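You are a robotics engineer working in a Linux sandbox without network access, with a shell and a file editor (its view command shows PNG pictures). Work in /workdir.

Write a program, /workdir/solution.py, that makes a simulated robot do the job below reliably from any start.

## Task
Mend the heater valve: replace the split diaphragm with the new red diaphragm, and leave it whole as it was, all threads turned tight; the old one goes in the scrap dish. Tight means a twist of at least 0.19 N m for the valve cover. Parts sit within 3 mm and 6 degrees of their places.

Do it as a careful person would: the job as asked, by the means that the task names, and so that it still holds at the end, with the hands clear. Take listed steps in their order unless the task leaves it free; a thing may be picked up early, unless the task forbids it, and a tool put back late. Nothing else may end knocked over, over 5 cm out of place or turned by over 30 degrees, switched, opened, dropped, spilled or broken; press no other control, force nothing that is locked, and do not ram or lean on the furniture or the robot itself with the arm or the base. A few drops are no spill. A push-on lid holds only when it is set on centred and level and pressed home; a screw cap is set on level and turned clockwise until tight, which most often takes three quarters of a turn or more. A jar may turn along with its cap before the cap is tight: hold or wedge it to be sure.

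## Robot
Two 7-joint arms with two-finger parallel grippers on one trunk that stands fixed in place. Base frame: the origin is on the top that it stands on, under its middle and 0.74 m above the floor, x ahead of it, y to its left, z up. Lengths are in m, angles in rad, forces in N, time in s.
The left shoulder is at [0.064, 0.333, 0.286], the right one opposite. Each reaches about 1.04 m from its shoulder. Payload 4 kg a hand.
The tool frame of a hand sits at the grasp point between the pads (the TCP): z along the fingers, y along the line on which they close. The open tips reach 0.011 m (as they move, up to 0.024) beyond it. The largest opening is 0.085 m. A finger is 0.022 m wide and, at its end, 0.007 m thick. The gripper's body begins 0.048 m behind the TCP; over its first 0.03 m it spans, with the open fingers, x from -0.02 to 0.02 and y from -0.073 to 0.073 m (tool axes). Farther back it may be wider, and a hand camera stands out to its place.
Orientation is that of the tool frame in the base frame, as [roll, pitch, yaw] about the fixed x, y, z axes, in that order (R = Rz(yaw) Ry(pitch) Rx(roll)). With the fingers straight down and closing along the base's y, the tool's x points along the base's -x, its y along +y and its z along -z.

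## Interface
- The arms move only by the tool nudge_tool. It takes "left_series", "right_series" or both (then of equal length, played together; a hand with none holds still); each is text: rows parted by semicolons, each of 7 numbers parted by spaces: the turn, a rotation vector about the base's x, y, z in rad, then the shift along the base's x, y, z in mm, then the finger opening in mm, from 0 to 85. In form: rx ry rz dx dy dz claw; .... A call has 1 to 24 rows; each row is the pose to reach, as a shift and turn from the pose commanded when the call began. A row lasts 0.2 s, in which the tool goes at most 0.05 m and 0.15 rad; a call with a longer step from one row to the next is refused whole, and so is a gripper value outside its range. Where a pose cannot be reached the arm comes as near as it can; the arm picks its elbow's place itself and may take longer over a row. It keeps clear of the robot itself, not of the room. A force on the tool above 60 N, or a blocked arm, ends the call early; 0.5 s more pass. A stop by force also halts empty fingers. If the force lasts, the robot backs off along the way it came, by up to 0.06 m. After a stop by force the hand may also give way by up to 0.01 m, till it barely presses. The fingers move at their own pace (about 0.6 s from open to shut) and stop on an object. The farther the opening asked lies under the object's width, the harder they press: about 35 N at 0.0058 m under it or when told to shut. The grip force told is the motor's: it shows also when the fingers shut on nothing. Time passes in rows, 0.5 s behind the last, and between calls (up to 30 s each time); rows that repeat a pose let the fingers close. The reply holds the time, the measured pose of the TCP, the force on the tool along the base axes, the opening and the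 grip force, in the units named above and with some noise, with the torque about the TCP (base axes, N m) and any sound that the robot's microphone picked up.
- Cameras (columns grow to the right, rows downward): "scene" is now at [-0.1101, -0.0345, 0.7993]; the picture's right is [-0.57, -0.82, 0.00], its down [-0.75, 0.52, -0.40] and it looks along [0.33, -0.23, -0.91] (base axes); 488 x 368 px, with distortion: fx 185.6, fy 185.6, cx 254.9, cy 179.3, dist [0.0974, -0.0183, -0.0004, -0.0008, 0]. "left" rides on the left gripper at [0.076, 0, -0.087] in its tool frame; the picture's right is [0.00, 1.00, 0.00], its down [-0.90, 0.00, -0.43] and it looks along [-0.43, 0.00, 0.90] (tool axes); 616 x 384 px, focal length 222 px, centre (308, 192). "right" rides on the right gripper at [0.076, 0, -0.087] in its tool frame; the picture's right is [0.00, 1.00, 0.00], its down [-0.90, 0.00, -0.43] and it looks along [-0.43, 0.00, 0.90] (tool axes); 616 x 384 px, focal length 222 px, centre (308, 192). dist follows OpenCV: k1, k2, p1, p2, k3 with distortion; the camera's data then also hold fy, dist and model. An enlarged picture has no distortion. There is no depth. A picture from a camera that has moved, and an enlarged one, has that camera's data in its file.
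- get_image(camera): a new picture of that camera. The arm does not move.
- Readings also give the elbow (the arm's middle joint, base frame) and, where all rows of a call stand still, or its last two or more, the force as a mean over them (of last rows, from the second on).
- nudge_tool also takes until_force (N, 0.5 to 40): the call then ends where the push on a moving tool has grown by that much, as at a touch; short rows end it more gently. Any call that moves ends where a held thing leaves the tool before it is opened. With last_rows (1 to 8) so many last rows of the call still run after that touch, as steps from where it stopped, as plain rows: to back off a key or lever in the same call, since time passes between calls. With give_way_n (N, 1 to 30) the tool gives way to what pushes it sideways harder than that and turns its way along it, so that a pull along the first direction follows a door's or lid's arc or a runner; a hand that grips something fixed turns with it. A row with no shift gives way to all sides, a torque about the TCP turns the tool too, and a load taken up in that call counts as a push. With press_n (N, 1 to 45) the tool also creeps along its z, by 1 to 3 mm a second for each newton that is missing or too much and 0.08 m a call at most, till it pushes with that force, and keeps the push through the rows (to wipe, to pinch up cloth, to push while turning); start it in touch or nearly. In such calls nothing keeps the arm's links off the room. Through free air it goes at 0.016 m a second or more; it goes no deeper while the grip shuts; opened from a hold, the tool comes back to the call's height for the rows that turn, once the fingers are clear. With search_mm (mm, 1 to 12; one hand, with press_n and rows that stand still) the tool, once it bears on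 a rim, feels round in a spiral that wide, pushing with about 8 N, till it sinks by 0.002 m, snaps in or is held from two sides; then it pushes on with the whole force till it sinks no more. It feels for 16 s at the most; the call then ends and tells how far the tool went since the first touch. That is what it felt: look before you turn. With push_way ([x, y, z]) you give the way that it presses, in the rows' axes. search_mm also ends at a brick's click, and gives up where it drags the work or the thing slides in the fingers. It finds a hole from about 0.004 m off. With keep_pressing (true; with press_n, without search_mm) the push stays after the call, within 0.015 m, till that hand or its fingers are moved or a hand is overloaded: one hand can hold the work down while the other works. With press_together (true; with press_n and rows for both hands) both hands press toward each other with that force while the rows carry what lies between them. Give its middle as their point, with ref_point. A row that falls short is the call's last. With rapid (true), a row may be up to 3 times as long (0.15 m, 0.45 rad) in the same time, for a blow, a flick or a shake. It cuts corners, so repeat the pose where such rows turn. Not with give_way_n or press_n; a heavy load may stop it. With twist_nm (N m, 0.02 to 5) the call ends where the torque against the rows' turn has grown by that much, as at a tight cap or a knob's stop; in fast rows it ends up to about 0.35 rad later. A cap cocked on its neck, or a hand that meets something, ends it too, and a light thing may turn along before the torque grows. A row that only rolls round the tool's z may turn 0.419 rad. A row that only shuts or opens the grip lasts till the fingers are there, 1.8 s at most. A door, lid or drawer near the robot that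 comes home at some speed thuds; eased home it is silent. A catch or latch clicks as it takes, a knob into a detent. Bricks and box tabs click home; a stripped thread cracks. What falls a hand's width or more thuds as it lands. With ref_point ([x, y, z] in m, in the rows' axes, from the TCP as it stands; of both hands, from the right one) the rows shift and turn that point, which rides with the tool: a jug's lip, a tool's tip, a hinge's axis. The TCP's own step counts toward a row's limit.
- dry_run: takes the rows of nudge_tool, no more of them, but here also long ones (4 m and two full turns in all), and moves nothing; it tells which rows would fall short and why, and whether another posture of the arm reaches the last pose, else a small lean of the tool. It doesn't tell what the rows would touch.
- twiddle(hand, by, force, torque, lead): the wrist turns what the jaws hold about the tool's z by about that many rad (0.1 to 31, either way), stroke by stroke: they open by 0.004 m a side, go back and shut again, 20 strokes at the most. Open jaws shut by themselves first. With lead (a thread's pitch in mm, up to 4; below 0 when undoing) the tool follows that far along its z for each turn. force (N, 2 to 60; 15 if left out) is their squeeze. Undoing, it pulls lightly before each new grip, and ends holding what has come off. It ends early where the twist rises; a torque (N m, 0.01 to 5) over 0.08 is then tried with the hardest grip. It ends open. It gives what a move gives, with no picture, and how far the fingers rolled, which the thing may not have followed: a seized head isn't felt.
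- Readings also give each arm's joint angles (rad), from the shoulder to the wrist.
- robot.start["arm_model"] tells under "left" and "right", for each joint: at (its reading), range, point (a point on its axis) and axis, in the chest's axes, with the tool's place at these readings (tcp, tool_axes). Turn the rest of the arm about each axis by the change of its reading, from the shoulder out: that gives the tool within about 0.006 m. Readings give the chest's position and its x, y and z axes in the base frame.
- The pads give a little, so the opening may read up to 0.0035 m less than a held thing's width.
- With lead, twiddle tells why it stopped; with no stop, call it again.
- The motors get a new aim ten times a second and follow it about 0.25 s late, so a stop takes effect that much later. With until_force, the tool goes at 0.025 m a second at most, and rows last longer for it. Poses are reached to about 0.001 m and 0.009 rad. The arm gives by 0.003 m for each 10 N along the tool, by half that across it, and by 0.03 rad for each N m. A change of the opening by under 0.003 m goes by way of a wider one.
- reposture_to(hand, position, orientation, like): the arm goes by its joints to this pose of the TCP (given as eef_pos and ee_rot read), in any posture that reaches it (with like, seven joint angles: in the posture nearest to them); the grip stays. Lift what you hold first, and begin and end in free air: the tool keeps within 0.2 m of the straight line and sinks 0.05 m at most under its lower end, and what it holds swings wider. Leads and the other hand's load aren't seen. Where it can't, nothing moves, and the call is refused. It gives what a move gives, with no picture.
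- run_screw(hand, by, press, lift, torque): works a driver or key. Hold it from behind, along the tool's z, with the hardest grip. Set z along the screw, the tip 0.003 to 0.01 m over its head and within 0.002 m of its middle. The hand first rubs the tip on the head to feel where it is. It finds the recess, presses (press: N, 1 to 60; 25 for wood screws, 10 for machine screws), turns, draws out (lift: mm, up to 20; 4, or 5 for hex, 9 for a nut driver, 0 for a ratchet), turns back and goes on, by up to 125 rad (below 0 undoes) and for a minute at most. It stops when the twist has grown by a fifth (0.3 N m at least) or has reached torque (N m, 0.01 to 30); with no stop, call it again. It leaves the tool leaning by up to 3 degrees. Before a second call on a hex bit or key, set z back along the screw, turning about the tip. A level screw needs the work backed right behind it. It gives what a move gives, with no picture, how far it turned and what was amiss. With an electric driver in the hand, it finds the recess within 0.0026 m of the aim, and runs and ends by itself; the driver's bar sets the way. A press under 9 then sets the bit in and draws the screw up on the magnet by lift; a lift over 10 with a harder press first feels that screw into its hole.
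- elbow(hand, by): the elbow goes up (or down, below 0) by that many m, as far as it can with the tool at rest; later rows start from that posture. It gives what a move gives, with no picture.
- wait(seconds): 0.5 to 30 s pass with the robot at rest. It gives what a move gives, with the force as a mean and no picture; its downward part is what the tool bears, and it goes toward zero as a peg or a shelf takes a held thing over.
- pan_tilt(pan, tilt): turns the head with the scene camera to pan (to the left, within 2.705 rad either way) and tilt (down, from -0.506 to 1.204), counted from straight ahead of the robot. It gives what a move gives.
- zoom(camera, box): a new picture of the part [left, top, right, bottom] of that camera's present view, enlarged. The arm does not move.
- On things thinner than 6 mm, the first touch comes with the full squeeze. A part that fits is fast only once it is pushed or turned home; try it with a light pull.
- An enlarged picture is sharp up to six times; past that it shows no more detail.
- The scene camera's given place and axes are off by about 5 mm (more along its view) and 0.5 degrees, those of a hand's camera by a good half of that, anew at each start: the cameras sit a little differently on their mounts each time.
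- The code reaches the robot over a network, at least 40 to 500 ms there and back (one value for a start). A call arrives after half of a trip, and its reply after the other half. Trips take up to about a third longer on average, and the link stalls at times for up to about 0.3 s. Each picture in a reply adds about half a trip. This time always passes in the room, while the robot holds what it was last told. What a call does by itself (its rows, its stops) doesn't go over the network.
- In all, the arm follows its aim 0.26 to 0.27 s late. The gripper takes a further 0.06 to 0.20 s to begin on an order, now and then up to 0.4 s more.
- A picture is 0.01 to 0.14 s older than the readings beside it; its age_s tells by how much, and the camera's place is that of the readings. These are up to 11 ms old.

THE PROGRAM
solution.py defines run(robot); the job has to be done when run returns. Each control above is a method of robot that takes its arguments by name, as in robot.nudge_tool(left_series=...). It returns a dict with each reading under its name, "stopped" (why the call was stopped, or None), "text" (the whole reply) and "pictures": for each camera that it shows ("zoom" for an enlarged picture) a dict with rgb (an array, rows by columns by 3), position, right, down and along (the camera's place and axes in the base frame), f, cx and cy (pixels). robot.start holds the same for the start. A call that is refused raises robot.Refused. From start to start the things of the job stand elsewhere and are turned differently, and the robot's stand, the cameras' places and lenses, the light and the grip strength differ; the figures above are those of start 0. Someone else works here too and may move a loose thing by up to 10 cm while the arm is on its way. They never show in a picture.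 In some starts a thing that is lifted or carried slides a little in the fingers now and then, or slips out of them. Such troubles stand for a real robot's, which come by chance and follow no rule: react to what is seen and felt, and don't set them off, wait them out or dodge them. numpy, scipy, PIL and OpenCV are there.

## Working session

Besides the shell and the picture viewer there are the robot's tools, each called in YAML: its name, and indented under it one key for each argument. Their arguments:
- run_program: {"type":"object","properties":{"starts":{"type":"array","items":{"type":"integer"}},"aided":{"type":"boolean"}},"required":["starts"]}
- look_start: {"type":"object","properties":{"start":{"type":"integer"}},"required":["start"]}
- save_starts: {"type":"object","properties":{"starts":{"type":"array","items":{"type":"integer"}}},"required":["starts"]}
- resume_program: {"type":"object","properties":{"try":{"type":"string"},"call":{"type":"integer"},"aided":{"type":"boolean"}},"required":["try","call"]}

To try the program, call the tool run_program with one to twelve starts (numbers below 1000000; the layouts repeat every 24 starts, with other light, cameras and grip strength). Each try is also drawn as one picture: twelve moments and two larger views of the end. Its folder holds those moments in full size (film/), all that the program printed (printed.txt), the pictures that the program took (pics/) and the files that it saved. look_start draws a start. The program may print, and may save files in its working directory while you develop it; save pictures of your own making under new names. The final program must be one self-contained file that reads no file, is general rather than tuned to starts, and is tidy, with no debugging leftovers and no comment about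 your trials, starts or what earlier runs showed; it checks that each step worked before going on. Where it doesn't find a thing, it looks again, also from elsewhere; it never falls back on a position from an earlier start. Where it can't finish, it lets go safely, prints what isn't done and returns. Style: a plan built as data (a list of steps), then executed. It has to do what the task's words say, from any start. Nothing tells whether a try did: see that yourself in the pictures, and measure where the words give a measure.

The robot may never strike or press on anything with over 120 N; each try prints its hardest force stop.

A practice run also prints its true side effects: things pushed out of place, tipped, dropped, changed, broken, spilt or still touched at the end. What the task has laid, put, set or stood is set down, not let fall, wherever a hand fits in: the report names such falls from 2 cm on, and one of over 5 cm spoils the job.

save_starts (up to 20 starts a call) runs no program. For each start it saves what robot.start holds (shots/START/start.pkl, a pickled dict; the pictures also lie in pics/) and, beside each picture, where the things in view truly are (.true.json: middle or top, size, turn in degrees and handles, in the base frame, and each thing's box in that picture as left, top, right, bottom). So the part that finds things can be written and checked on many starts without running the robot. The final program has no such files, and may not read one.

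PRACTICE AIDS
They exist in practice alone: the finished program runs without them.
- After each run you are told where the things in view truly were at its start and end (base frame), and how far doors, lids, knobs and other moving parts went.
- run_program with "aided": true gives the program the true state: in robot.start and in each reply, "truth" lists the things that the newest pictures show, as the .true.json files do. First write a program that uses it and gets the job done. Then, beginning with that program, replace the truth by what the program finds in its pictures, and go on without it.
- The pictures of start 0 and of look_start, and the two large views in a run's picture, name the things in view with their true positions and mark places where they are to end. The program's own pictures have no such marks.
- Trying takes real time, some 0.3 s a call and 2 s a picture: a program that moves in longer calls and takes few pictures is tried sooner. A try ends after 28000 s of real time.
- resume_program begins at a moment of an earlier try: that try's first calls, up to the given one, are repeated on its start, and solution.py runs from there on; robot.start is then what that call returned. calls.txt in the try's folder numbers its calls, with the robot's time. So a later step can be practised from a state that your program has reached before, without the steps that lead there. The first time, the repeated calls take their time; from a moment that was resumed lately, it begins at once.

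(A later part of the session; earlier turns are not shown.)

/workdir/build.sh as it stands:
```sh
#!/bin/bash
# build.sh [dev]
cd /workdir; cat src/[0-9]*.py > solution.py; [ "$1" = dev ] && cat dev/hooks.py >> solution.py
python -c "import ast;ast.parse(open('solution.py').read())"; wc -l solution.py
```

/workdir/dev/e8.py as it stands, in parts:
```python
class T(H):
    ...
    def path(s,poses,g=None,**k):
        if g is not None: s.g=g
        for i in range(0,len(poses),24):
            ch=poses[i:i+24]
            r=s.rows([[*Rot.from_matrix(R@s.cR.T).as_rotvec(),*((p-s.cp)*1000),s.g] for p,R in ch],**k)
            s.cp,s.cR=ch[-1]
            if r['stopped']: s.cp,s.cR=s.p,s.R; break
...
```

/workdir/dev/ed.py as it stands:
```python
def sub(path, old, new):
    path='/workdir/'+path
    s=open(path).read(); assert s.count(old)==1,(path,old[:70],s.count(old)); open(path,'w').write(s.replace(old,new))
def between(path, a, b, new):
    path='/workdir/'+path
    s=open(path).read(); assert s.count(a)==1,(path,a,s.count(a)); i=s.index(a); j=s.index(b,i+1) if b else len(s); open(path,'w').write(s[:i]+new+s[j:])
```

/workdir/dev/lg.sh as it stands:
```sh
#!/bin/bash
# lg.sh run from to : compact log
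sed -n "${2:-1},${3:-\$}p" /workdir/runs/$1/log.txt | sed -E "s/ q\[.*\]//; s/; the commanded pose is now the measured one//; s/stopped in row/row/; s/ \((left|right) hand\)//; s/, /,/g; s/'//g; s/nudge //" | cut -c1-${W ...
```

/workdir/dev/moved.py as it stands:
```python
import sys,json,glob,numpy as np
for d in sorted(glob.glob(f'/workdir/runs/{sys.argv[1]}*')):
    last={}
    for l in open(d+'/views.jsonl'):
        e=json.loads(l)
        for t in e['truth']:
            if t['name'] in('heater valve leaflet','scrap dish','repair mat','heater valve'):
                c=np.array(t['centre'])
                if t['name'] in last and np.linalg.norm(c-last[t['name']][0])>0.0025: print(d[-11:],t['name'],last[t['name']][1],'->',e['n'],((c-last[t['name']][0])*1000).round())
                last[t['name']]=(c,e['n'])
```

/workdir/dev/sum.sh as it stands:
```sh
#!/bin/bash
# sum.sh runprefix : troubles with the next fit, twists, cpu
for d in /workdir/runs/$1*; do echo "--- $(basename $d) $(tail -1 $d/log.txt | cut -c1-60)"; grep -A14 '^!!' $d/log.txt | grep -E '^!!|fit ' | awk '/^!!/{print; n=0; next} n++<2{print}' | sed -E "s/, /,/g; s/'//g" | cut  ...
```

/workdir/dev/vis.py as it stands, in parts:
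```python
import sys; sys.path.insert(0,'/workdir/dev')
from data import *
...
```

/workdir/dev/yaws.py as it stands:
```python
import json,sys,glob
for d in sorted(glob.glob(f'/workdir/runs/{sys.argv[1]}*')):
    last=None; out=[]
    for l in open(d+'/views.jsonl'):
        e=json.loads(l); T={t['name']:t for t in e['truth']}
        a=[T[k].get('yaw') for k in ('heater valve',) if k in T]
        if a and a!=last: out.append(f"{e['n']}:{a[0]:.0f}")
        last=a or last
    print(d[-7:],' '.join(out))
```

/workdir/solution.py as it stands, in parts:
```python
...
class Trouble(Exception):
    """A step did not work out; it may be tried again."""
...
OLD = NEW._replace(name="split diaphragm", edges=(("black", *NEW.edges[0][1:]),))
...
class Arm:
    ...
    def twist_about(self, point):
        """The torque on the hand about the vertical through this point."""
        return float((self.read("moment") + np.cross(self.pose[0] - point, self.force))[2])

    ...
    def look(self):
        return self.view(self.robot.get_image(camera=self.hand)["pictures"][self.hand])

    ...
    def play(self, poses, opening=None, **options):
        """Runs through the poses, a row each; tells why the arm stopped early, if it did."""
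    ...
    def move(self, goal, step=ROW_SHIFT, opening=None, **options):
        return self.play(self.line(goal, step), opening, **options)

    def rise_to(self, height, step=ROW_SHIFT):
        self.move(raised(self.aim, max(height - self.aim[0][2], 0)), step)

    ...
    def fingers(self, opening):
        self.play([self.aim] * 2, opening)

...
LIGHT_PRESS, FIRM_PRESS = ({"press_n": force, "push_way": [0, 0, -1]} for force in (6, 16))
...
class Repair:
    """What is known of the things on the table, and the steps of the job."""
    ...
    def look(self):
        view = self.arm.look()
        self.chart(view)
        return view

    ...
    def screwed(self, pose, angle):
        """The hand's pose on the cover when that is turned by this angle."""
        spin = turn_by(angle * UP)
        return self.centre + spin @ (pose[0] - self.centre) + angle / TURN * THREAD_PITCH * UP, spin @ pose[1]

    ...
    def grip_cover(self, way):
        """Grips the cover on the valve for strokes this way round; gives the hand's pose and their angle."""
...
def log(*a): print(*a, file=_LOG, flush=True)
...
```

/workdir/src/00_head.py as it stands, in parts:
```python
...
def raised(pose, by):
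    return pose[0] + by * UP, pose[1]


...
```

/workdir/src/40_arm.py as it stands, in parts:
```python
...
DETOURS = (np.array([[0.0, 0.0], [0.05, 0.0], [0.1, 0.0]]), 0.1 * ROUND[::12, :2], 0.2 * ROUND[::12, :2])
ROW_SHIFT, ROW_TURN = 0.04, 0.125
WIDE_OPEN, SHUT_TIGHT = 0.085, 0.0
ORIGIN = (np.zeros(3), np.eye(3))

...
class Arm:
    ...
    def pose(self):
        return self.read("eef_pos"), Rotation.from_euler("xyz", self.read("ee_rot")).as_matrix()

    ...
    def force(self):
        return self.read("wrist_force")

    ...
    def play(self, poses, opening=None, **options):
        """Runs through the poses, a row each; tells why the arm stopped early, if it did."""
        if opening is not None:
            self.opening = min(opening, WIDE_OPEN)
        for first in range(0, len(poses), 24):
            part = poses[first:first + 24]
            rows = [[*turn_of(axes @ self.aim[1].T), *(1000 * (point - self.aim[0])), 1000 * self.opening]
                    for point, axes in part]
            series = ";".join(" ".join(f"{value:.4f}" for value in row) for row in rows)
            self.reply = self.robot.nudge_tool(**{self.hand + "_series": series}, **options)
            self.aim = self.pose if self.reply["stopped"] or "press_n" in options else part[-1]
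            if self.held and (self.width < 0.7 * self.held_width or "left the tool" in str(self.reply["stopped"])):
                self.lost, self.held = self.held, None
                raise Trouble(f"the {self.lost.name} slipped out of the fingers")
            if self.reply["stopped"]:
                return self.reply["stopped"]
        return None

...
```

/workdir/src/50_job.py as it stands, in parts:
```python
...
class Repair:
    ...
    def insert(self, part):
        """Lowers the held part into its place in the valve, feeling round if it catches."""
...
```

run_program:
  starts: [60,61,62,63,64,65,66,67,68,69,70,71]
  aided: true

```text
start 60: the program ran to its end; ended at 555 s after 264 calls; force stops 0; side effects: none; picture: runs/026_start60/film.png
truly, at the start (base frame, m): heater valve middle [0.326, 0.203, 0.028], turned 151.0 degrees; red diaphragm middle [0.509, 0.202, 0.017], turned 7.0 degrees; push pin middle [0.326, 0.203, 0.081], turned 151.0 degrees; valve cover middle [0.326, 0.203, 0.072], turned 151.0 degrees; scrap top [0.13, 0.176, 0.004], turned -164.0 degrees; heater valve leaflet middle [0.357, -0.107, 0.133], turned -169.0 degrees; repair mat middle [0.54, 0.175, 0.004], turned 180.0 degrees; scrap dish middle [0.13, 0.176, 0.01], turned -164.0 degrees
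truly, at the end (base frame, m): heater valve middle [0.327, 0.203, 0.028], turned 151.0 degrees; valve cover middle [0.327, 0.203, 0.072], turned -157.0 degrees; split diaphragm middle [0.137, 0.17, 0.013], turned 97.0 degrees; scrap top [0.13, 0.176, 0.004], turned -164.0 degrees; scrap dish middle [0.13, 0.176, 0.01], turned -164.0 degrees; heater valve leaflet middle [0.357, -0.107, 0.133], turned -169.0 degrees; repair mat middle [0.54, 0.175, 0.004], turned 180.0 degrees
The valve is mended.

start 61: the program ran to its end; ended at 596 s after 272 calls; force stops 0; side effects: none; picture: runs/026_start61/film.png
truly, at the start (base frame, m): heater valve middle [0.355, 0.179, 0.028], turned 172.0 degrees; red diaphragm middle [0.249, 0.075, 0.009], turned 108.0 degrees; push pin middle [0.355, 0.179, 0.081], turned 172.0 degrees; valve cover middle [0.355, 0.179, 0.072], turned 172.0 degrees; scrap top [0.135, 0.167, 0.004], turned -178.0 degrees; heater valve leaflet middle [0.304, -0.107, 0.133], turned -170.0 degrees; repair mat middle [0.585, 0.137, 0.004], turned -178.0 degrees; scrap dish middle [0.135, 0.167, 0.01], turned -178.0 degrees
truly, at the end (base frame, m): heater valve middle [0.354, 0.18, 0.028], turned 171.0 degrees; push pin middle [0.354, 0.181, 0.081], turned 178.0 degrees; valve cover middle [0.354, 0.18, 0.072], turned -154.0 degrees; split diaphragm middle [0.129, 0.165, 0.013], turned 89.0 degrees; scrap top [0.135, 0.167, 0.004], turned -178.0 degrees; scrap dish middle [0.135, 0.167, 0.01], turned -178.0 degrees; heater valve leaflet middle [0.304, -0.107, 0.133], turned -170.0 degrees
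The valve is mended.

start 62: the program ran to its end; ended at 532 s after 267 calls; force stops 0; side effects: none; picture: runs/026_start62/film.png
truly, at the start (base frame, m): heater valve middle [0.346, -0.283, 0.028], turned -53.0 degrees; red diaphragm middle [0.252, -0.151, 0.015], turned -122.0 degrees; push pin middle [0.346, -0.283, 0.081], turned -53.0 degrees; valve cover middle [0.346, -0.283, 0.072], turned -53.0 degrees; scrap top [0.398, -0.475, 0.004], turned -71.0 degrees; heater valve leaflet middle [0.435, -0.095, 0.133], turned -45.0 degrees; scrap dish middle [0.398, -0.475, 0.01], turned -71.0 degrees
truly, at the end (base frame, m): heater valve middle [0.343, -0.277, 0.028], turned -51.0 degrees; red diaphragm middle [0.343, -0.276, 0.059], turned -154.0 degrees; valve cover middle [0.343, -0.277, 0.072], turned 171.0 degrees; split diaphragm middle [0.394, -0.474, 0.013], turned -99.0 degrees; scrap top [0.398, -0.475, 0.004], turned -71.0 degrees; scrap dish middle [0.398, -0.475, 0.01], turned -71.0 degrees; heater valve leaflet middle [0.435, -0.095, 0.133], turned -45.0 degrees
The valve is mended.

start 63: the program ran to its end; ended at 508 s after 245 calls; force stops 1, the hardest at 60 N; side effects: none; picture: runs/026_start63/film.png
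truly, at the start (base frame, m): heater valve middle [0.351, -0.23, 0.028], turned -37.0 degrees; red diaphragm middle [0.152, -0.059, 0.017], turned -37.0 degrees; push pin middle [0.351, -0.23, 0.081], turned -37.0 degrees; valve cover middle [0.351, -0.23, 0.072], turned -37.0 degrees; scrap top [0.402, -0.466, 0.004], turned -23.0 degrees; heater valve leaflet middle [0.487, -0.129, 0.133], turned -46.0 degrees; scrap dish middle [0.402, -0.466, 0.01], turned -23.0 degrees
truly, at the end (base frame, m): heater valve middle [0.355, -0.228, 0.028], turned -36.0 degrees; red diaphragm middle [0.355, -0.229, 0.059], turned -93.0 degrees; valve cover middle [0.355, -0.228, 0.072], turned 5.0 degrees; split diaphragm middle [0.402, -0.462, 0.013], turned -59.0 degrees; scrap top [0.402, -0.466, 0.004], turned -23.0 degrees; scrap dish middle [0.402, -0.466, 0.01], turned -23.0 degrees; heater valve leaflet middle [0.487, -0.129, 0.133], turned -46.0 degrees
The valve is mended.

start 64: the program ran to its end; ended at 520 s after 257 calls; force stops 0; side effects: none; picture: runs/026_start64/film.png
truly, at the start (base frame, m): heater valve middle [0.352, -0.248, 0.028], turned -44.0 degrees; red diaphragm middle [0.138, -0.185, 0.017], turned 133.0 degrees; push pin middle [0.352, -0.248, 0.081], turned -44.0 degrees; valve cover middle [0.352, -0.248, 0.072], turned -44.0 degrees; scrap top [0.422, -0.458, 0.004], turned -44.0 degrees; heater valve leaflet middle [0.507, -0.15, 0.133], turned -44.0 degrees; scrap dish middle [0.422, -0.458, 0.01], turned -44.0 degrees
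truly, at the end (base frame, m): heater valve middle [0.352, -0.251, 0.028], turned -45.0 degrees; red diaphragm middle [0.352, -0.252, 0.059], turned 90.0 degrees; valve cover middle [0.352, -0.251, 0.072], turned 4.0 degrees; split diaphragm middle [0.422, -0.456, 0.013], turned -83.0 degrees; scrap top [0.422, -0.458, 0.004], turned -44.0 degrees; scrap dish middle [0.422, -0.458, 0.01], turned -44.0 degrees; heater valve leaflet middle [0.507, -0.15, 0.133], turned -44.0 degrees
The valve is mended.

start 65: the program ran to its end; ended at 615 s after 279 calls; force stops 0; side effects: none; picture: runs/026_start65/film.png
truly, at the start (base frame, m): heater valve middle [0.314, 0.179, 0.028], turned 156.0 degrees; red diaphragm middle [0.491, 0.057, 0.014], turned -39.0 degrees; push pin middle [0.314, 0.179, 0.081], turned 156.0 degrees; valve cover middle [0.314, 0.179, 0.072], turned 156.0 degrees; scrap top [0.128, 0.139, 0.004], turned 157.0 degrees; heater valve leaflet middle [0.334, -0.104, 0.133], turned 177.0 degrees; repair mat middle [0.58, 0.139, 0.004], turned 160.0 degrees; scrap dish middle [0.128, 0.139, 0.01], turned 157.0 degrees
truly, at the end (base frame, m): heater valve middle [0.312, 0.182, 0.028], turned 155.0 degrees; push pin middle [0.312, 0.182, 0.081], turned 162.0 degrees; valve cover middle [0.312, 0.182, 0.072], turned -66.0 degrees; split diaphragm middle [0.127, 0.143, 0.013], turned 110.0 degrees; scrap top [0.128, 0.139, 0.004], turned 157.0 degrees; scrap dish middle [0.128, 0.139, 0.01], turned 157.0 degrees; heater valve leaflet middle [0.334, -0.104, 0.133], turned 177.0 degrees
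The valve is mended.

start 66: the program ran to its end; ended at 501 s after 244 calls; force stops 0; side effects: none; picture: runs/026_start66/film.png
truly, at the start (base frame, m): heater valve middle [0.176, 0.233, 0.028], turned -91.0 degrees; red diaphragm middle [0.286, 0.293, 0.009], turned -8.0 degrees; valve cover middle [0.176, 0.233, 0.072], turned -91.0 degrees; scrap top [0.149, 0.082, 0.004], turned -85.0 degrees; heater valve leaflet middle [0.449, 0.325, 0.133], turned -95.0 degrees; scrap dish middle [0.149, 0.082, 0.01], turned -85.0 degrees; repair mat middle [0.169, 0.535, 0.004], turned -129.0 degrees
truly, at the end (base frame, m): heater valve middle [0.174, 0.226, 0.028], turned -84.0 degrees; valve cover middle [0.174, 0.226, 0.072], turned -43.0 degrees; split diaphragm middle [0.146, 0.066, 0.013], turned -122.0 degrees; scrap top [0.149, 0.082, 0.004], turned -85.0 degrees; scrap dish middle [0.149, 0.082, 0.01], turned -85.0 degrees; heater valve leaflet middle [0.449, 0.325, 0.133], turned -95.0 degrees
The valve is mended.

start 67: the program ran to its end; ended at 543 s after 261 calls; force stops 0; side effects: none; picture: runs/026_start67/film.png
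truly, at the start (base frame, m): heater valve middle [0.247, -0.363, 0.028], turned -105.0 degrees; red diaphragm middle [0.401, -0.276, 0.009], turned 150.0 degrees; valve cover middle [0.247, -0.363, 0.072], turned -105.0 degrees; scrap top [0.384, -0.491, 0.004], turned -68.0 degrees; scrap dish middle [0.384, -0.491, 0.01], turned -68.0 degrees; heater valve leaflet middle [0.452, -0.087, 0.133], turned -47.0 degrees
truly, at the end (base frame, m): heater valve middle [0.245, -0.367, 0.028], turned -104.0 degrees; valve cover middle [0.245, -0.367, 0.072], turned -70.0 degrees; split diaphragm middle [0.38, -0.489, 0.013], turned -118.0 degrees; scrap top [0.384, -0.491, 0.004], turned -68.0 degrees; scrap dish middle [0.384, -0.491, 0.01], turned -68.0 degrees; heater valve leaflet middle [0.452, -0.087, 0.133], turned -47.0 degrees
fit the red diaphragm: the red diaphragm is not between the fingers
The valve is mended.

start 68: the program ran to its end; ended at 528 s after 259 calls; force stops 0; side effects: none; picture: runs/026_start68/film.png
truly, at the start (base frame, m): heater valve middle [0.315, 0.245, 0.028], turned 137.0 degrees; red diaphragm middle [0.267, 0.119, 0.009], turned 108.0 degrees; push pin middle [0.315, 0.245, 0.081], turned 137.0 degrees; valve cover middle [0.315, 0.245, 0.072], turned 137.0 degrees; scrap top [0.134, 0.156, 0.004], turned -178.0 degrees; heater valve leaflet middle [0.366, -0.109, 0.133], turned 178.0 degrees; repair mat middle [0.558, 0.254, 0.004], turned 178.0 degrees; scrap dish middle [0.134, 0.156, 0.01], turned -178.0 degrees
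truly, at the end (base frame, m): heater valve middle [0.315, 0.244, 0.028], turned 137.0 degrees; push pin middle [0.316, 0.244, 0.081], turned 135.0 degrees; valve cover middle [0.315, 0.244, 0.072], turned 177.0 degrees; split diaphragm middle [0.13, 0.155, 0.013], turned 54.0 degrees; scrap top [0.134, 0.156, 0.004], turned -178.0 degrees; scrap dish middle [0.134, 0.156, 0.01], turned -178.0 degrees; heater valve leaflet middle [0.366, -0.109, 0.133], turned 178.0 degrees
The valve is mended.

start 69: the program ran to its end; ended at 626 s after 318 calls; force stops 0; side effects: none; picture: runs/026_start69/film.png
truly, at the start (base frame, m): heater valve middle [0.281, -0.367, 0.028], turned -62.0 degrees; red diaphragm middle [0.161, -0.16, 0.017], turned 56.0 degrees; valve cover middle [0.281, -0.367, 0.072], turned -62.0 degrees; scrap top [0.411, -0.456, 0.004], turned -52.0 degrees; scrap dish middle [0.411, -0.456, 0.01], turned -52.0 degrees; heater valve leaflet middle [0.478, -0.12, 0.133], turned -34.0 degrees
truly, at the end (base frame, m): heater valve middle [0.28, -0.365, 0.028], turned -46.0 degrees; red diaphragm middle [0.279, -0.365, 0.059], turned -5.0 degrees; push pin middle [0.279, -0.365, 0.081], turned -53.0 degrees; valve cover middle [0.28, -0.365, 0.072], turned 4.0 degrees; split diaphragm middle [0.41, -0.453, 0.013], turned -58.0 degrees; scrap top [0.411, -0.456, 0.004], turned -52.0 degrees; scrap dish middle [0.411, -0.456, 0.01], turned -52.0 degrees; heater valve leaflet middle [0.478, -0.12, 0.133], turned -34.0 degrees
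unscrew the cover: the valve cover slipped out of the fingers
unscrew the cover: the valve cover does not come away
fit the push pin: the push pin does not go in
The valve is mended.

start 70: the program ran to its end; ended at 600 s after 262 calls; force stops 0; side effects: none; picture: runs/026_start70/film.png
truly, at the start (base frame, m): heater valve middle [0.231, 0.26, 0.028], turned -105.0 degrees; red diaphragm middle [0.279, 0.431, 0.014], turned -82.0 degrees; push pin middle [0.231, 0.26, 0.081], turned -105.0 degrees; valve cover middle [0.231, 0.26, 0.072], turned -105.0 degrees; scrap top [0.149, 0.077, 0.004], turned -87.0 degrees; heater valve leaflet middle [0.452, 0.23, 0.133], turned -93.0 degrees; scrap dish middle [0.149, 0.077, 0.01], turned -87.0 degrees; repair mat middle [0.175, 0.49, 0.004], turned -90.0 degrees
truly, at the end (base frame, m): heater valve middle [0.232, 0.262, 0.028], turned -108.0 degrees; valve cover middle [0.232, 0.262, 0.072], turned -60.0 degrees; split diaphragm middle [0.149, 0.078, 0.013], turned -157.0 degrees; scrap top [0.149, 0.077, 0.004], turned -87.0 degrees; scrap dish middle [0.149, 0.077, 0.01], turned -87.0 degrees; heater valve leaflet middle [0.452, 0.23, 0.133], turned -93.0 degrees
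The valve is mended.

start 71: the program ran to its end; ended at 563 s after 261 calls; force stops 0; side effects: none; picture: runs/026_start71/film.png
truly, at the start (base frame, m): heater valve middle [0.319, 0.227, 0.028], turned -169.0 degrees; red diaphragm middle [0.413, 0.109, 0.009], turned 146.0 degrees; push pin middle [0.319, 0.227, 0.081], turned -169.0 degrees; valve cover middle [0.319, 0.227, 0.072], turned -169.0 degrees; scrap top [0.138, 0.199, 0.004], turned 173.0 degrees; heater valve leaflet middle [0.346, -0.095, 0.133], turned 176.0 degrees; repair mat middle [0.556, 0.212, 0.004], turned -161.0 degrees; scrap dish middle [0.138, 0.199, 0.01], turned 173.0 degrees
truly, at the end (base frame, m): heater valve middle [0.316, 0.229, 0.028], turned -169.0 degrees; push pin middle [0.316, 0.228, 0.081], turned -165.0 degrees; valve cover middle [0.316, 0.229, 0.072], turned -133.0 degrees; split diaphragm middle [0.134, 0.203, 0.013], turned 133.0 degrees; scrap top [0.129, 0.194, 0.004], turned 174.0 degrees; scrap dish middle [0.129, 0.194, 0.01], turned 174.0 degrees; heater valve leaflet middle [0.346, -0.095, 0.133], turned 176.0 degrees; repair mat middle [0.556, 0.212, 0.004], turned -161.0 degrees
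lay the split diaphragm in the scrap dish: the split diaphragm slipped out of the fingers
The valve is mended.
```

```bash
cd /workdir; dev/sum.sh 026 6 | grep -v '^    fit'; python dev/yaws.py 026; python dev/moved.py 026; grep -n 'STOP' runs/026_start63/log.txt | grep -v 'changed by as much\|torque grew' | cut -c1-330
```

```text
--- 026_start60 cpu 34.751572594 calls 264
twist: 0.146 0.146 0.196 0.243 0.254 0.276 0.275 0.308 
--- 026_start61 cpu 34.727375309 calls 272
twist: 0.094 0.177 0.185 0.175 0.223 0.254 0.247 0.269 0.318 
--- 026_start62 cpu 33.138937014 calls 267
twist: 0.123 0.194 0.183 0.253 0.254 0.294 0.245 0.287 0.297 
--- 026_start63 cpu 32.950486332 calls 245
twist: 0.159 0.238 0.199 0.241 0.23 0.26 0.28 0.353 
--- 026_start64 cpu 33.541184752 calls 257
twist: 0.169 0.169 0.199 0.208 0.238 0.268 0.278 0.288 
--- 026_start65 cpu 34.377729098 calls 279
twist: 0.143 0.183 0.193 0.244 0.245 0.254 0.324 
--- 026_start66 cpu 33.782480551 calls 244
twist: 0.106 0.196 0.223 0.3 0.325 
--- 026_start67 cpu 38.034096286 calls 261
!! Trouble(the red diaphragm is not between the fingers) [fit_in,pick_up,close_on]
== fit the red diaphragm
twist: 0.159 0.216 0.265 0.288 0.198 0.282 0.237 0.349 
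--- 026_start68 cpu 33.756153617 calls 259
twist: 0.17 0.153 0.192 0.161 0.21 0.261 0.254 0.282 0.262 0.292 0.323 
--- 026_start69 cpu 35.139384631 calls 318
!! Trouble(the valve cover slipped out of the fingers) [pick_up,unscrew_cover,take_up,lift_clear,move,play]
!! Trouble(the valve cover does not come away) [pick_up,take_up]
twist: 0.084 0.165 0.205 0.215 0.229 0.29 0.22 0.281 0.335 
--- 026_start70 cpu 34.673066977 calls 262
twist: 0.108 0.125 0.176 0.139 0.2 0.229 0.197 0.24 0.246 0.282 0.248 0.355 
--- 026_start71 cpu 35.615719213 calls 261
!! Trouble(the split diaphragm slipped out of the fingers) [scrap,set_down,move,play]
== fit the red diaphragm
twist: 0.091 0.21 0.2 0.239 0.249 0.289 0.279 
start60 4:151
start61 4:172 84:171
start62 4:-53 91:-49 261:-51
start63 4:-37 79:-32 241:-36
start64 5:-44 253:-45
start65 5:156 172:155
start66 4:-91 79:-85 238:-84
start67 4:-105 79:-103 257:-104
start68 4:137
start69 5:-62 87:-61 129:-44 314:-46
start70 4:-105 83:-104 258:-108
start71 4:-169 202:-168 257:-169
026_start62 heater valve 31 -> 91 [2. 4. 0.]
026_start62 heater valve 209 -> 261 [-4.  2.  0.]
026_start63 heater valve 190 -> 241 [3. 0. 0.]
026_start65 heater valve 162 -> 172 [-4.  2.  0.]
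026_start66 heater valve 29 -> 79 [-2. -3.  0.]
026_start66 heater valve 190 -> 238 [ 0. -4.  0.]
026_start67 heater valve 29 -> 79 [-3. -2.  0.]
026_start70 heater valve 203 -> 258 [0. 3. 0.]
026_start71 scrap dish 121 -> 126 [-9. -5.  0.]
88:  64 nudge r x2  t147.0 p[351.0, -227.9, 103.6] y-37 l0.0 F[0.2, -0.1, 0.9] M[0.01, 0.06, 0.02]  w0.0305 g26.3 q[0.5, 0.3, 0.2, 2.2, -0.1, 0.6, -0.9] STOP stopped in row 1 (right hand): the force on the tool passed its limit at 60 N (the readings are from after the stop); the commanded pose is now the me
```

```bash
cd /workdir; W=200 dev/lg.sh 026_start63 55 104; echo; n=$(grep -n '^!!' runs/026_start69/log.txt | head -1 | cut -d: -f1); W=170 dev/lg.sh 026_start69 $((n-6)) $((n+75)) | grep -v '^  [0-9]* zoom\|spot '
```

```text
  31 r x2  t64.5 p[350.8,-229.7,103.3] y-37 l0.1 F[-1.4,-2.6,1.1] M[0.04,-0.02,0.01]  w0.0304 g27.1 
  32 r x4 {press_n: 16,push_way: [0,0,-1]} t65.9 p[350.8,-229.8,102.1] y-37 l0.0 F[-3.5,-3.1,14.3] M[-0.1,0.08,0.04]  w0.0304 g26.3 
  33 r x21 {press_n: 16,push_way: [0,0,-1]} t70.8 p[350.6,-229.8,100.2] y7 l0.1 F[-5.4,-7.2,16.6] M[-0.2,0.01,-0.06]  w0.0308 g26.8 
  34 r x2  t72.6 p[350.5,-229.8,100.2] y7 l0.1 F[0.5,0.0,0.9] M[0.0,-0.02,-0.01]  w0.0534 g0.0 
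  35 r x8  t74.9 p[352.9,-226.1,97.8] y-37 l0.1 F[-0.8,-1.1,-0.1] M[0.01,0.0,0.02]  w0.0534 g0.0 
  36 r x2  t76.8 p[350.8,-229.7,99.9] y-37 l0.1 F[-4.9,-7.1,10.7] M[-0.15,0.01,0.02]  w0.0305 g26.9 
  37 r x14  t80.2 p[351.5,-229.0,100.9] y52 l0.5 F[-4.2,-8.1,7.9] M[-0.16,-0.09,0.0]  w0.0305 g26.7 
  38 r x2  t81.9 p[351.4,-229.2,100.8] y52 l0.5 F[-0.7,-0.2,-0.3] M[-0.01,-0.01,-0.01]  w0.0531 g0.1 
  39 r x14  t85.3 p[353.0,-226.1,98.2] y-37 l-0.2 F[1.5,0.7,-0.1] M[0.0,0.0,-0.04]  w0.0531 g0.1 
  40 r x2  t87.3 p[350.4,-229.0,100.6] y-37 l-0.0 F[-5.3,-6.9,10.9] M[-0.12,0.04,-0.04]  w0.0305 g26.0 
  41 r x14  t90.7 p[350.7,-230.1,101.0] y53 l0.4 F[-5.5,-8.6,10.3] M[-0.15,-0.11,-0.04]  w0.0305 g26.3 
  42 r x2  t92.4 p[350.6,-230.2,100.9] y53 l0.4 F[-1.0,0.0,0.3] M[-0.01,0.02,-0.01]  w0.0534 g0.1 
  43 r x14  t95.8 p[352.1,-226.2,98.1] y-37 l-0.1 F[0.6,-0.4,-0.1] M[-0.02,-0.01,0.01]  w0.0534 g0.1 
  44 r x2  t97.2 p[350.4,-228.2,101.0] y-37 l-0.0 F[-4.0,-7.0,8.8] M[0.0,0.04,0.0]  w0.0303 g26.7 
  45 r x14  t100.7 p[351.0,-229.4,101.8] y53 l0.4 F[-4.7,-8.8,9.9] M[-0.15,-0.09,-0.02]  w0.0303 g26.4 
  46 r x2  t102.3 p[350.8,-229.6,101.7] y53 l0.4 F[-0.5,0.2,-0.2] M[-0.02,0.02,0.02]  w0.0531 g0.0 
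  47 r x14  t105.8 p[353.2,-226.0,98.9] y-37 l-0.2 F[0.3,-0.1,-0.2] M[-0.01,-0.02,0.01]  w0.0531 g0.1 
  48 r x2  t107.2 p[350.9,-228.3,101.7] y-37 l-0.1 F[-3.4,-6.3,9.7] M[-0.14,0.09,-0.03]  w0.0305 g26.9 
  49 r x14  t110.6 p[351.1,-229.1,102.2] y53 l0.4 F[-3.4,-6.9,9.4] M[-0.17,-0.08,-0.01]  w0.0305 g26.5 
  50 r x2  t112.4 p[351.1,-229.1,102.1] y53 l0.4 F[0.4,-0.3,-0.3] M[0.0,0.07,0.01]  w0.0532 g0.0 
  51 r x14  t115.9 p[353.0,-225.7,99.7] y-37 l-0.2 F[0.4,0.1,-0.1] M[0.02,0.0,-0.02]  w0.0532 g0.0 
  52 r x2  t117.3 p[351.4,-228.3,102.2] y-37 l-0.1 F[-3.1,-7.3,10.1] M[-0.03,0.0,0.04]  w0.0306 g26.8 
  53 r x14  t120.7 p[351.6,-228.7,102.7] y52 l0.3 F[-3.1,-6.5,9.7] M[-0.21,-0.04,-0.06]  w0.0306 g26.5 
  54 r x2  t122.4 p[351.6,-228.7,102.6] y53 l0.2 F[-1.1,-0.4,-0.1] M[0.02,-0.01,0.02]  w0.0532 g0.0 
  55 r x14  t125.8 p[352.8,-226.2,99.8] y-37 l-0.1 F[-0.2,1.0,-0.3] M[-0.01,0.0,-0.04]  w0.0532 g0.1 
  56 r x2  t127.2 p[351.6,-228.6,102.7] y-37 l-0.1 F[-2.3,-7.9,9.0] M[-0.14,0.09,0.0]  w0.0305 g26.5 
  57 r x14  t130.7 p[351.7,-228.5,103.2] y53 l0.1 F[-2.4,-8.1,8.3] M[-0.24,-0.01,-0.06]  w0.0305 g27.2 
  58 r x2  t132.5 p[351.7,-228.5,103.1] y53 l0.1 F[-0.7,-1.0,-0.2] M[-0.01,0.0,-0.01]  w0.0532 g0.1 
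  59 r x14  t136.0 p[352.9,-225.7,100.4] y-37 l0.1 F[0.4,-0.1,0.2] M[-0.01,-0.01,0.04]  w0.0532 g0.0 
  60 r x2  t137.4 p[351.3,-228.0,103.3] y-37 l0.1 F[-3.9,-7.1,9.3] M[-0.16,0.08,-0.02]  w0.0303 g27.1 
  61 r x14  t140.8 p[351.6,-229.0,103.6] y53 l0.3 F[-5.1,-6.4,9.7] M[-0.22,-0.13,-0.06]  w0.0303 g26.9 
  62 r x2  t142.5 p[351.5,-229.0,103.5] y53 l0.3 F[0.2,0.0,-0.3] M[0.01,-0.01,-0.01]  w0.0534 g0.1 
  63 r x14  t145.9 p[353.3,-225.5,101.1] y-37 l0.1 F[0.0,0.0,0.1] M[0.0,0.08,-0.02]  w0.0534 g0.1 
  64 r x2  t147.0 p[351.0,-227.9,103.6] y-37 l0.0 F[0.2,-0.1,0.9] M[0.01,0.06,0.02]  w0.0305 g26.3 STOP row 1: the force on the tool passed its limit at 60 N (the readings are from after the stop); th
  65 r x14  t150.4 p[351.9,-228.6,104.8] y53 l0.2 F[0.9,0.0,-4.1] M[0.01,0.01,0.0]  w0.0305 g27.0 
  66 r x13 {until_force: 5} t152.7 p[352.4,-228.8,104.7] y52 l-0.0 F[2.4,-1.7,-6.6] M[0.08,-0.02,-0.03]  w0.0305 g26.6 STOP row 9: the force on the tool changed by as much as was asked; the commanded 
  67 r x2  t154.4 p[352.4,-228.8,104.7] y52 l-0.0 F[0.0,0.0,-0.8] M[0.0,0.01,0.01]  w0.0532 g0.0 
  68 r x14  t157.8 p[350.5,-228.7,109.0] y-37 l0.2 F[0.2,-0.7,0.4] M[-0.03,-0.03,0.0]  w0.0532 g0.0 
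  69 r x2  t159.2 p[351.0,-227.9,109.1] y-37 l0.1 F[0.6,2.9,0.1] M[0.07,-0.04,-0.01]  w0.0305 g27.0 
  70 r x14  t162.7 p[351.7,-230.2,109.7] y53 l0.1 F[3.4,-3.2,0.1] M[0.02,0.03,-0.04]  w0.0305 g26.9 
  71 r x13 {until_force: 5} t164.5 p[351.4,-230.1,109.7] y53 l0.2 F[0.4,-4.1,0.7] M[0.05,0.0,-0.02]  w0.0305 g26.7 STOP row 6: the force on the tool changed by as much as was asked; the commanded pose
  72 r x2  t166.0 p[350.5,-228.1,109.6] y53 l0.2 F[0.3,-0.5,0.0] M[0.0,0.01,-0.01]  w0.0536 g0.0 
  73 r x14  t169.4 p[351.0,-227.1,108.3] y-37 l-0.0 F[0.1,0.5,0.4] M[-0.01,0.0,0.0]  w0.0536 g0.1 
  74 r x2  t170.8 p[350.7,-227.3,108.1] y-37 l-0.0 F[0.3,1.0,0.5] M[0.01,0.01,0.04]  w0.0305 g27.6 
  75 r x14  t174.3 p[351.2,-229.3,108.7] y53 l0.3 F[1.3,-6.0,1.3] M[-0.2,-0.03,-0.03]  w0.0305 g26.5 
  76 r x13 {until_force: 5} t177.5 p[350.6,-227.1,113.7] y53 l-0.1 F[0.5,-0.3,-1.3] M[-0.05,-0.03,-0.01]  w0.0305 g26.6 
  77 r x7 {until_force: 9} t179.5 p[351.4,-227.1,126.7] y53 l-0.0 F[0.6,-0.5,-2.0] M[-0.04,0.0,0.01]  w0.0305 g26.5 
  78 r x6  t181.4 p[350.2,-227.3,190.9] y53 l-0.1 F[0.2,0.2,-1.5] M[-0.01,-0.01,-0.05] foot[350.3,-227.3,133.1] w0.0305 g26.3 
== put the cover aside
  79 get_image right

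  77 r x14  t175.1 p[283.9,-370.8,109.1] y-62 l9.6 F[-0.1,0.7,0.3] M[0.02,0.0,0.02]  w0.053 g0.1 
  78 r x2  t176.6 p[283.1,-371.9,109.1] y-62 l9.6 F[-2.0,-2.2,-0.2] M[0.03,-0.06,0.01]  w0.0306 g20.0 
  79 r x14  t180.1 p[284.9,-367.1,110.2] y28 l9.4 F[-0.5,7.4,0.2] M[0.31,0.02,-0.06]  w0.0306 g19.7 
  80 r x13 {until_force: 5} t183.3 p[284.9,-369.0,115.3] y28 l9.6 F[0.0,0.0,-2.0] M[0.0,-0.01,0.0]  w0.0306 g19.7 
  81 r x7 {until_force: 9} t185.4 p[284.3,-368.4,127.9] y28 l9.6 F[0.4,0.4,-2.5] M[0.07,-0.02,-0.01]  w0.0306 g19.9 
  82 r x6  t187.3 p[284.4,-369.4,190.5] y28 l9.5 F[1.3,-0.5,0.1] M[0.01,0.03,-0.01] foot[283.3,-370.0,131.1] w0.0 g15.9 
!! Trouble(the valve cover slipped out of the fingers) [pick_up,unscrew_cover,take_up,lift_clear,move,play]
  83 r x2  t189.0 p[284.5,-369.6,189.4] y28 l9.6 F[0.1,0.6,-0.4] M[0.0,0.02,0.01]  w0.0528 g0.0 
  84 r x1  t189.9 p[284.5,-369.6,189.5] y28 l9.6 F[0.6,0.9,1.1] M[-0.02,-0.02,0.02]  w0.0528 g0.1 
== unscrew the cover
  85 r x3  t191.3 p[285.3,-372.8,155.8] y23 l9.7 F[-0.1,-0.1,0.9] M[-0.01,-0.05,0.01]  w0.0528 g0.0 
  86 r x1  t192.2 p[284.3,-369.6,157.6] y23 l9.6 F[-1.6,0.5,0.6] M[-0.01,-0.01,0.01]  w0.0528 g0.3 
    fit valve cover  q0.18 at[275.8,-373.4,31.2] tilt20.7 err[-4.2,-4.4,-18.8] T0 
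    fit valve cover  q0.55 at[280.6,-368.9,50.4] tilt14.5 err[0.6,0.1,0.4] T0 
  88 r x15  t196.7 p[280.8,-367.9,209.9] y113 l-0.1 F[0.6,0.2,0.2] M[0.0,0.01,0.01]  w0.0528 g0.1 
  89 r x1  t197.6 p[279.7,-368.6,208.4] y112 l-0.1 F[-0.1,0.5,-0.3] M[0.02,0.02,-0.01]  w0.0528 g0.1 
    fit valve cover  q0.66 at[281.1,-368.8,49.7] tilt6.0 err[1.1,0.2,-0.3] T0 
    fit valve cover  q0.50 at[281.3,-368.4,50.1] tilt0.3 err[1.3,0.6,0.1] T0 
  91 r x3  t199.6 p[285.7,-365.9,157.0] y112 l3.0 F[0.4,0.2,-0.2] M[0.0,0.01,-0.03]  w0.0528 g0.0 
  92 r x1  t200.6 p[284.5,-363.1,154.5] y112 l2.8 F[-0.3,0.1,-0.1] M[-0.06,-0.01,0.0]  w0.0528 g0.1 
    fit valve cover  q0.83 at[281.5,-368.2,50.5] tilt0.4 err[1.5,0.8,0.5] T0 
  94 r x2  t202.2 p[281.4,-366.9,155.7] y105 l0.5 F[-0.4,0.1,0.4] M[-0.01,-0.05,0.0]  w0.0528 g0.1 
  95 r x10 {until_force: 8} t204.9 p[281.9,-366.6,106.7] y105 l0.4 F[-0.1,-0.9,0.0] M[-0.02,0.01,0.02]  w0.0528 g0.0 
    fit valve cover  q0.78 at[281.3,-368.2,50.5] tilt0.4 err[1.3,0.8,0.5] T0 
  97 r x1  t206.1 p[280.8,-367.3,106.9] y105 l0.4 F[0.5,-0.4,0.8] M[-0.01,-0.03,0.01]  w0.0528 g0.0 
  98 r x2  t207.6 p[280.1,-367.3,106.8] y105 l0.4 F[-2.2,-1.2,1.0] M[0.01,0.03,0.01]  w0.0326 g19.4 
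  99 r x6 {until_force: 9} t209.0 p[279.5,-365.9,107.1] y105 l0.4 F[-1.3,2.8,-0.4] M[0.02,0.07,0.01]  w0.0326 g19.6 STOP row 3: the force on the tool changed by as much a
  100 r x1  t209.9 p[279.7,-366.3,107.3] y105 l-0.0 F[-0.8,6.4,-3.2] M[0.15,0.01,0.03]  w0.0326 g19.8 
!! Trouble(the valve cover does not come away) [pick_up,take_up]
  101 r x2  t211.8 p[279.5,-366.1,107.1] y105 l-0.0 F[-0.1,-0.2,-0.2] M[-0.02,0.02,0.01]  w0.0535 g0.0 
  102 r x7  t213.8 p[283.3,-367.1,171.3] y105 l-0.0 F[0.5,-0.5,0.9] M[0.03,-0.02,-0.01]  w0.0535 g0.1 
== unscrew the cover
  103 r x22  t219.0 p[282.6,-368.2,156.1] y-45 l-0.1 F[-0.3,0.9,-0.2] M[0.03,0.0,0.03]  w0.0535 g0.0 
    fit valve  q0.98 at[281.0,-367.5,4.9] tilt0.0 err[1.0,-0.5,4.9] T0 
  105 r x2  t220.6 p[282.1,-367.4,155.9] y-57 l-0.1 F[0.5,-0.3,0.2] M[-0.02,-0.02,-0.05]  w0.0535 g0.0 
  106 r x10 {until_force: 8} t223.3 p[283.1,-367.8,108.3] y-57 l-0.0 F[-0.4,0.3,0.2] M[0.01,-0.03,0.01]  w0.0535 g0.0 
    fit valve  q0.95 at[281.2,-367.4,4.9] tilt0.0 err[1.2,-0.4,4.9] T0 
  108 r x1  t224.4 p[281.7,-367.5,107.6] y-57 l-0.1 F[-0.3,-0.3,0.1] M[0.0,-0.01,0.03]  w0.0535 g0.1 
  109 r x2  t225.9 p[280.7,-368.0,107.4] y-57 l-0.0 F[-1.4,-1.0,0.5] M[-0.06,0.05,0.03]  w0.0305 g19.7 
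  110 r x4 {press_n: 16,push_way: [0,0,-1]} t227.4 p[280.8,-368.6,104.8] y-57 l-0.0 F[-4.7,-1.6,12.5] M[0.02,0.07,0.0]  w0.0305 g19.7 
  111 r x21 {press_n: 16,push_way: [0,0,-1]} t232.2 p[283.1,-367.8,105.0] y-12 l-0.2 F[-0.2,-4.5,15.2] M[0.06,0.09,-0.12]  w0.031 g19.7 
  112 r x2  t233.9 p[282.9,-367.8,105.0] y-12 l-0.1 F[0.5,-0.3,-0.1] M[-0.02,-0.02,0.0]  w0.0535 g0.1 
  113 r x8  t236.2 p[280.8,-366.1,102.1] y-57 l0.2 F[0.8,0.1,-0.2] M[-0.01,0.03,0.0]  w0.0535 g0.1 
  114 r x2  t237.7 p[280.1,-366.8,105.2] y-57 l0.2 F[-3.3,-2.2,9.6] M[-0.08,0.05,0.05]  w0.0304 g20.1 
  115 r x14  t241.2 p[281.9,-366.2,104.6] y34 l-0.0 F[1.8,-0.2,5.7] M[0.03,0.02,0.04]  w0.0308 g19.5 
  116 r x13 {until_force: 5} t242.5 p[282.0,-366.1,104.6] y34 l0.1 F[0.6,-2.9,-0.3] M[-0.02,-0.04,0.06]  w0.0308 g20.0 STOP row 3: the force on the tool changed by as muc
  117 r x2  t244.0 p[280.2,-365.6,105.6] y34 l0.1 F[0.6,-0.2,-0.3] M[-0.01,0.03,0.02]  w0.0538 g0.1 
  118 r x14  t247.4 p[279.7,-366.6,108.7] y-57 l-0.0 F[-0.4,-0.1,-0.5] M[-0.01,0.0,0.02]  w0.0538 g0.0 
  119 r x2  t248.9 p[280.5,-366.5,108.9] y-57 l0.0 F[1.0,1.3,-0.1] M[-0.01,-0.03,0.0]  w0.0304 g19.7 
  120 r x14  t252.4 p[280.0,-367.1,109.7] y33 l0.1 F[0.6,-0.4,-0.1] M[-0.04,0.0,0.04]  w0.0321 g19.6 
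  121 r x13 {until_force: 5} t254.3 p[279.9,-367.1,109.7] y33 l0.0 F[-0.3,0.6,0.1] M[0.01,0.0,0.02]  w0.0321 g20.3 STOP row 6: the force on the tool changed by as much as
  122 r x2  t255.6 p[279.9,-367.1,109.7] y33 l0.0 F[0.1,0.7,-0.4] M[0.01,-0.04,0.0]  w0.0528 g0.1 
  123 r x14  t259.1 p[280.7,-367.4,110.6] y-57 l0.2 F[-0.3,0.3,-0.8] M[0.0,-0.01,0.0]  w0.0528 g0.1 
  124 r x2  t260.4 p[279.4,-367.7,110.2] y-57 l0.3 F[-1.8,-2.3,0.5] M[-0.07,0.01,-0.02]  w0.0319 g19.9 
  125 r x14  t263.9 p[279.8,-367.5,110.3] y33 l-0.2 F[-1.7,3.0,0.3] M[0.08,0.02,-0.17]  w0.0329 g20.1 
  126 r x13 {until_force: 5} t267.1 p[282.1,-368.2,115.7] y33 l-0.1 F[-0.1,0.3,-2.8] M[-0.02,0.02,-0.01]  w0.0329 g19.6 
  127 r x6 {until_force: 9} t269.0 p[281.0,-367.6,128.2] y33 l-0.1 F[-0.6,-0.5,-2.5] M[0.0,0.02,-0.01]  w0.0329 g20.0 
  128 r x6  t270.9 p[281.5,-368.9,190.0] y33 l-0.1 F[0.0,-0.4,-1.6] M[0.01,-0.01,0.01] foot[281.5,-368.7,132.2] w0.0329 g19.5 
== put the cover aside
  129 get_image right
    free_place valve cover -> [ 0.41 -0.29  0.  ] 0.9s
  130 r x17  t276.2 p[409.4,-290.6,88.6] y45 l0.2 F[0.4,0.3,-2.3] M[0.0,-0.02,-0.02] foot[409.1,-290.5,30.8] w0.0329 g20.0 
    fit valve cover hand q0.95 at[410.1,-290.9,28.9] tilt1.5 err[1.1,0.1,-0.1] T1 inhand[0.5,1.0,59.6] a-1.3
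  132 r x6 {until_force: 4} t278.4 p[408.5,-290.7,69.3] y45 l-1.4 F[0.4,-0.6,-2.8] M[-0.01,0.04,0.0] foot[410.6,-290.0,9.7] w0.0329 g19.0 
  133 r x22 {until_force: 3} t281.3 p[408.6,-290.0,59.8] y45 l-1.4 F[1.5,0.0,-1.0] M[0.06,0.01,-0.03] foot[410.7,-289.3,0.2] w0.0329 g19.5 STOP row 11: the force on the t
    lower -0.012 -> 0.00018381704694939854 0.0s
  134 r x2  t282.6 p[408.3,-290.1,59.8] y45 l-1.4 F[0.6,0.7,0.0] M[0.04,-0.04,0.0]  w0.0557 g0.0 
  135 r x5  t284.3 p[408.0,-291.8,108.1] y45 l-1.5 F[-0.8,-0.2,-0.9] M[0.02,-0.02,0.03]  w0.0557 g0.0 
    fit valve cover  q0.95 at[410.0,-289.6,0.2] tilt0.3 err[1.0,0.4,0.2] T0 
== put the push pin aside
  137 r x9  t287.3 p[281.9,-369.9,164.3] y30 l9.6 F[-0.2,0.2,0.5] M[0.02,0.03,0.0]  w0.0557 g0.0 
  138 r x1  t288.1 p[282.6,-366.7,163.1] y30 l9.8 F[0.0,-0.5,0.2] M[0.01,0.0,0.02]  w0.0557 g0.1 
```

```bash
cd /workdir; cat > /tmp/e3.py <<'E'
import sys; sys.path.insert(0,'/workdir/dev')
from ed import *
A='src/40_arm.py'
sub(A,'''            self.aim = self.pose if self.reply["stopped"] or "press_n" in options else part[-1]
''','''            self.aim = self.pose if self.reply["stopped"] or "search_mm" in options else part[-1]
            if "press_n" in options and not self.reply["stopped"]:
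                # Pressing has sunk the commanded pose below the tool by as much as the arm gives.
                self.aim = raised(self.aim, self.pose[0][2] - ARM_GIVE * self.force[2] - self.aim[0][2])
''')
sub(A,'''ROW_SHIFT, ROW_TURN = 0.04, 0.125
''','''ROW_SHIFT, ROW_TURN = 0.04, 0.125
ARM_GIVE = 0.00033
''')
E
python /tmp/e3.py; cat dev/drop.py;  n=$(grep -n '^== screw the' runs/026_start66/log.txt | head -1 | cut -d: -f1); W=170 dev/lg.sh 026_start66 $((n+38)) $((n+62))
```

```text
# ======== development only: knock parts over on purpose to practise standing them up
def _tip(self, part):
    arm = self.arm
    if part.name not in _DONE:
        _DONE.add(part.name)
        if part is COVER and part in self.fitted: return
        goal = self.approach(part, lambda: self.easiest(part, self.poses[part.name], hold_on(part, 0.6), self.beside(part))[0], TUMBLING, hover_height(part))
        self.take_up(part, compose(invert(self.close_on(part, goal)), self.poses[part.name]))
        ih = arm.in_hand; hold = (0.03 * UP, hand_axes(0.0, -1.4 if part is NEW else -1.0))
        floor = self.free_place(part, hold); arm.held = None
        arm.move(raised(arm.aim, 0.08))
        goal, _ = self.easiest(part, level_at(floor), hold, [part.name])
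        try:
            arm.travel(raised(goal, 0.05)); arm.move(raised(arm.aim, -0.06), step=0.003, until_force=3)
        finally:
            arm.lost = part; arm.fingers(WIDE_OPEN); arm.move(raised(arm.aim, 0.08))
        raise Trouble('DEV tipped ' + part.name)
    self.put_aside(part)
_DONE = set()
_t3 = lambda p: ('tip ' + p.name, _step('tip ' + p.name, _tip), p)
PLAN = PLAN[:4] + [_t3(COVER), PLAN[4], _t3(PIN), _t3(NEW)]
  221 l x24 {twist_nm: 0.12,press_n: 6,push_way: [0,0,-1]} t460.3 p[173.9,223.9,104.4] y-97 l29.7 F[7.8,6.4,5.0] M[-0.29,-0.05,-0.05]  w0.03 g22.1 
  222 l x2  t461.9 p[173.9,223.7,104.3] y-97 l29.7 F[0.3,0.2,-0.2] M[-0.02,-0.01,-0.01]  w0.0534 g0.1 
  223 l x14  t465.3 p[176.9,225.8,105.7] y-7 l29.1 F[0.4,-0.4,-0.3] M[-0.01,-0.03,-0.01]  w0.0534 g0.1 
  224 l x2  t467.1 p[177.2,226.2,104.7] y-7 l29.0 F[0.8,1.1,0.4] M[-0.01,-0.03,0.02]  w0.0303 g22.0 
  225 l x24 {twist_nm: 0.12,press_n: 6,push_way: [0,0,-1]} t472.5 p[173.5,223.1,103.8] y-97 l29.7 F[8.6,3.1,4.8] M[-0.01,-0.28,-0.02]  w0.0303 g21.7 
  226 l x2  t474.3 p[173.6,223.1,103.8] y-97 l29.7 F[0.0,0.2,0.5] M[0.01,0.0,-0.01]  w0.0532 g0.1 
  227 l x14  t477.7 p[177.8,226.9,104.0] y-7 l29.1 F[0.8,0.2,-0.2] M[0.0,0.05,0.0]  w0.0532 g0.1 
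  228 l x2  t479.1 p[177.4,226.3,104.3] y-7 l29.1 F[-1.5,-2.8,0.1] M[-0.07,0.03,0.05]  w0.0304 g21.7 
  229 l x24 {twist_nm: 0.12,press_n: 6,push_way: [0,0,-1]} t483.9 p[174.5,223.2,103.6] y-81 l29.3 F[0.1,-0.2,1.7] M[-0.03,0.0,-0.12]  w0.0304 g22.3 STOP row 21: the torqu
  230 l x4 {press_n: 16,push_way: [0,0,-1]} t485.3 p[174.8,223.0,102.6] y-82 l29.5 F[-0.6,-0.6,16.2] M[0.09,-0.02,0.11]  w0.0304 g21.8 
    twist 0.106
  231 l x4 {press_n: 16,push_way: [0,0,-1]} t486.7 p[174.7,223.1,102.5] y-84 l29.3 F[0.9,-0.7,17.1] M[0.08,-0.02,0.19]  w0.0304 g21.5 
    twist 0.196
  232 l x4 {press_n: 16,push_way: [0,0,-1]} t488.0 p[174.6,223.2,102.4] y-85 l29.1 F[2.0,0.2,15.7] M[0.08,-0.07,0.21]  w0.0304 g22.2 
    twist 0.223
  233 l x4 {press_n: 16,push_way: [0,0,-1]} t489.4 p[174.4,223.1,102.3] y-87 l29.2 F[6.2,0.7,16.1] M[0.03,-0.2,0.26]  w0.0304 g21.7 
    twist 0.3
  234 l x4 {press_n: 16,push_way: [0,0,-1]} t490.8 p[174.3,223.1,102.2] y-89 l29.2 F[5.4,0.6,16.3] M[0.07,-0.23,0.29]  w0.0304 g21.7 
    twist 0.325
  235 l x2  t492.4 p[174.3,223.2,102.2] y-89 l29.2 F[0.4,-0.6,-0.4] M[0.0,-0.01,-0.01]  w0.0532 g0.0 
  236 l x5  t493.9 p[170.9,224.0,145.2] y-89 l29.4 F[-0.6,0.7,0.0] M[0.04,0.0,-0.01]  w0.0532 g0.0 
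  237 l x1  t494.8 p[175.3,223.1,150.8] y-89 l29.2 F[0.5,0.1,0.1] M[0.03,-0.02,0.0]  w0.0532 g0.0 
  238 zoom left
    fit valve  q0.95 at[174.3,225.8,0.2] tilt0.0 err[0.3,-0.2,0.2] T0 
== see that the split diaphragm is still in the dish
```

```bash
cd /workdir; cat > dev/drop2.py <<'E'

# ======== development only: let the cover fall back on the valve once; measure the breakaway twist at the end
_lc = Repair.lift_clear; _ONCE = []
def _lift(self, of_valve):
    arm = self.arm
    if not _ONCE:
        _ONCE.append(1); arm.move(raised(arm.aim, 0.01)); arm.fingers(0.04); log('DROPPED')
        arm.lost, arm.held = arm.held, None
        raise Trouble('DEV dropped')
    _lc(self, of_valve)
Repair.lift_clear = _lift
_rg = Repair.regrip
def _regrip(self, *a):
    r = _rg(self, *a)
    if _ONCE and OLD in self.fitted: self.arm.look(); log('yaw', _T['heater valve']['yaw'], _T['valve cover']['yaw'], _T['valve cover']['centre'], _T['valve cover']['tilt'])
    return r
Repair.regrip = _regrip
def _break(self):
    arm = self.arm; start, _ = self.grip_cover(1); log('BREAK'); start = arm.pose
    for k in range(1, 9):
        arm.play([self.screwed(start, 0.03 * k)] * 4, **FIRM_PRESS); arm.twist_about(self.centre)
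    arm.fingers(0.055); arm.rise_to(0.2)
PLAN = PLAN + [('break', _break)]
E
./build.sh dev; cat dev/drop2.py >> solution.py
```

```text
1723 solution.py
```

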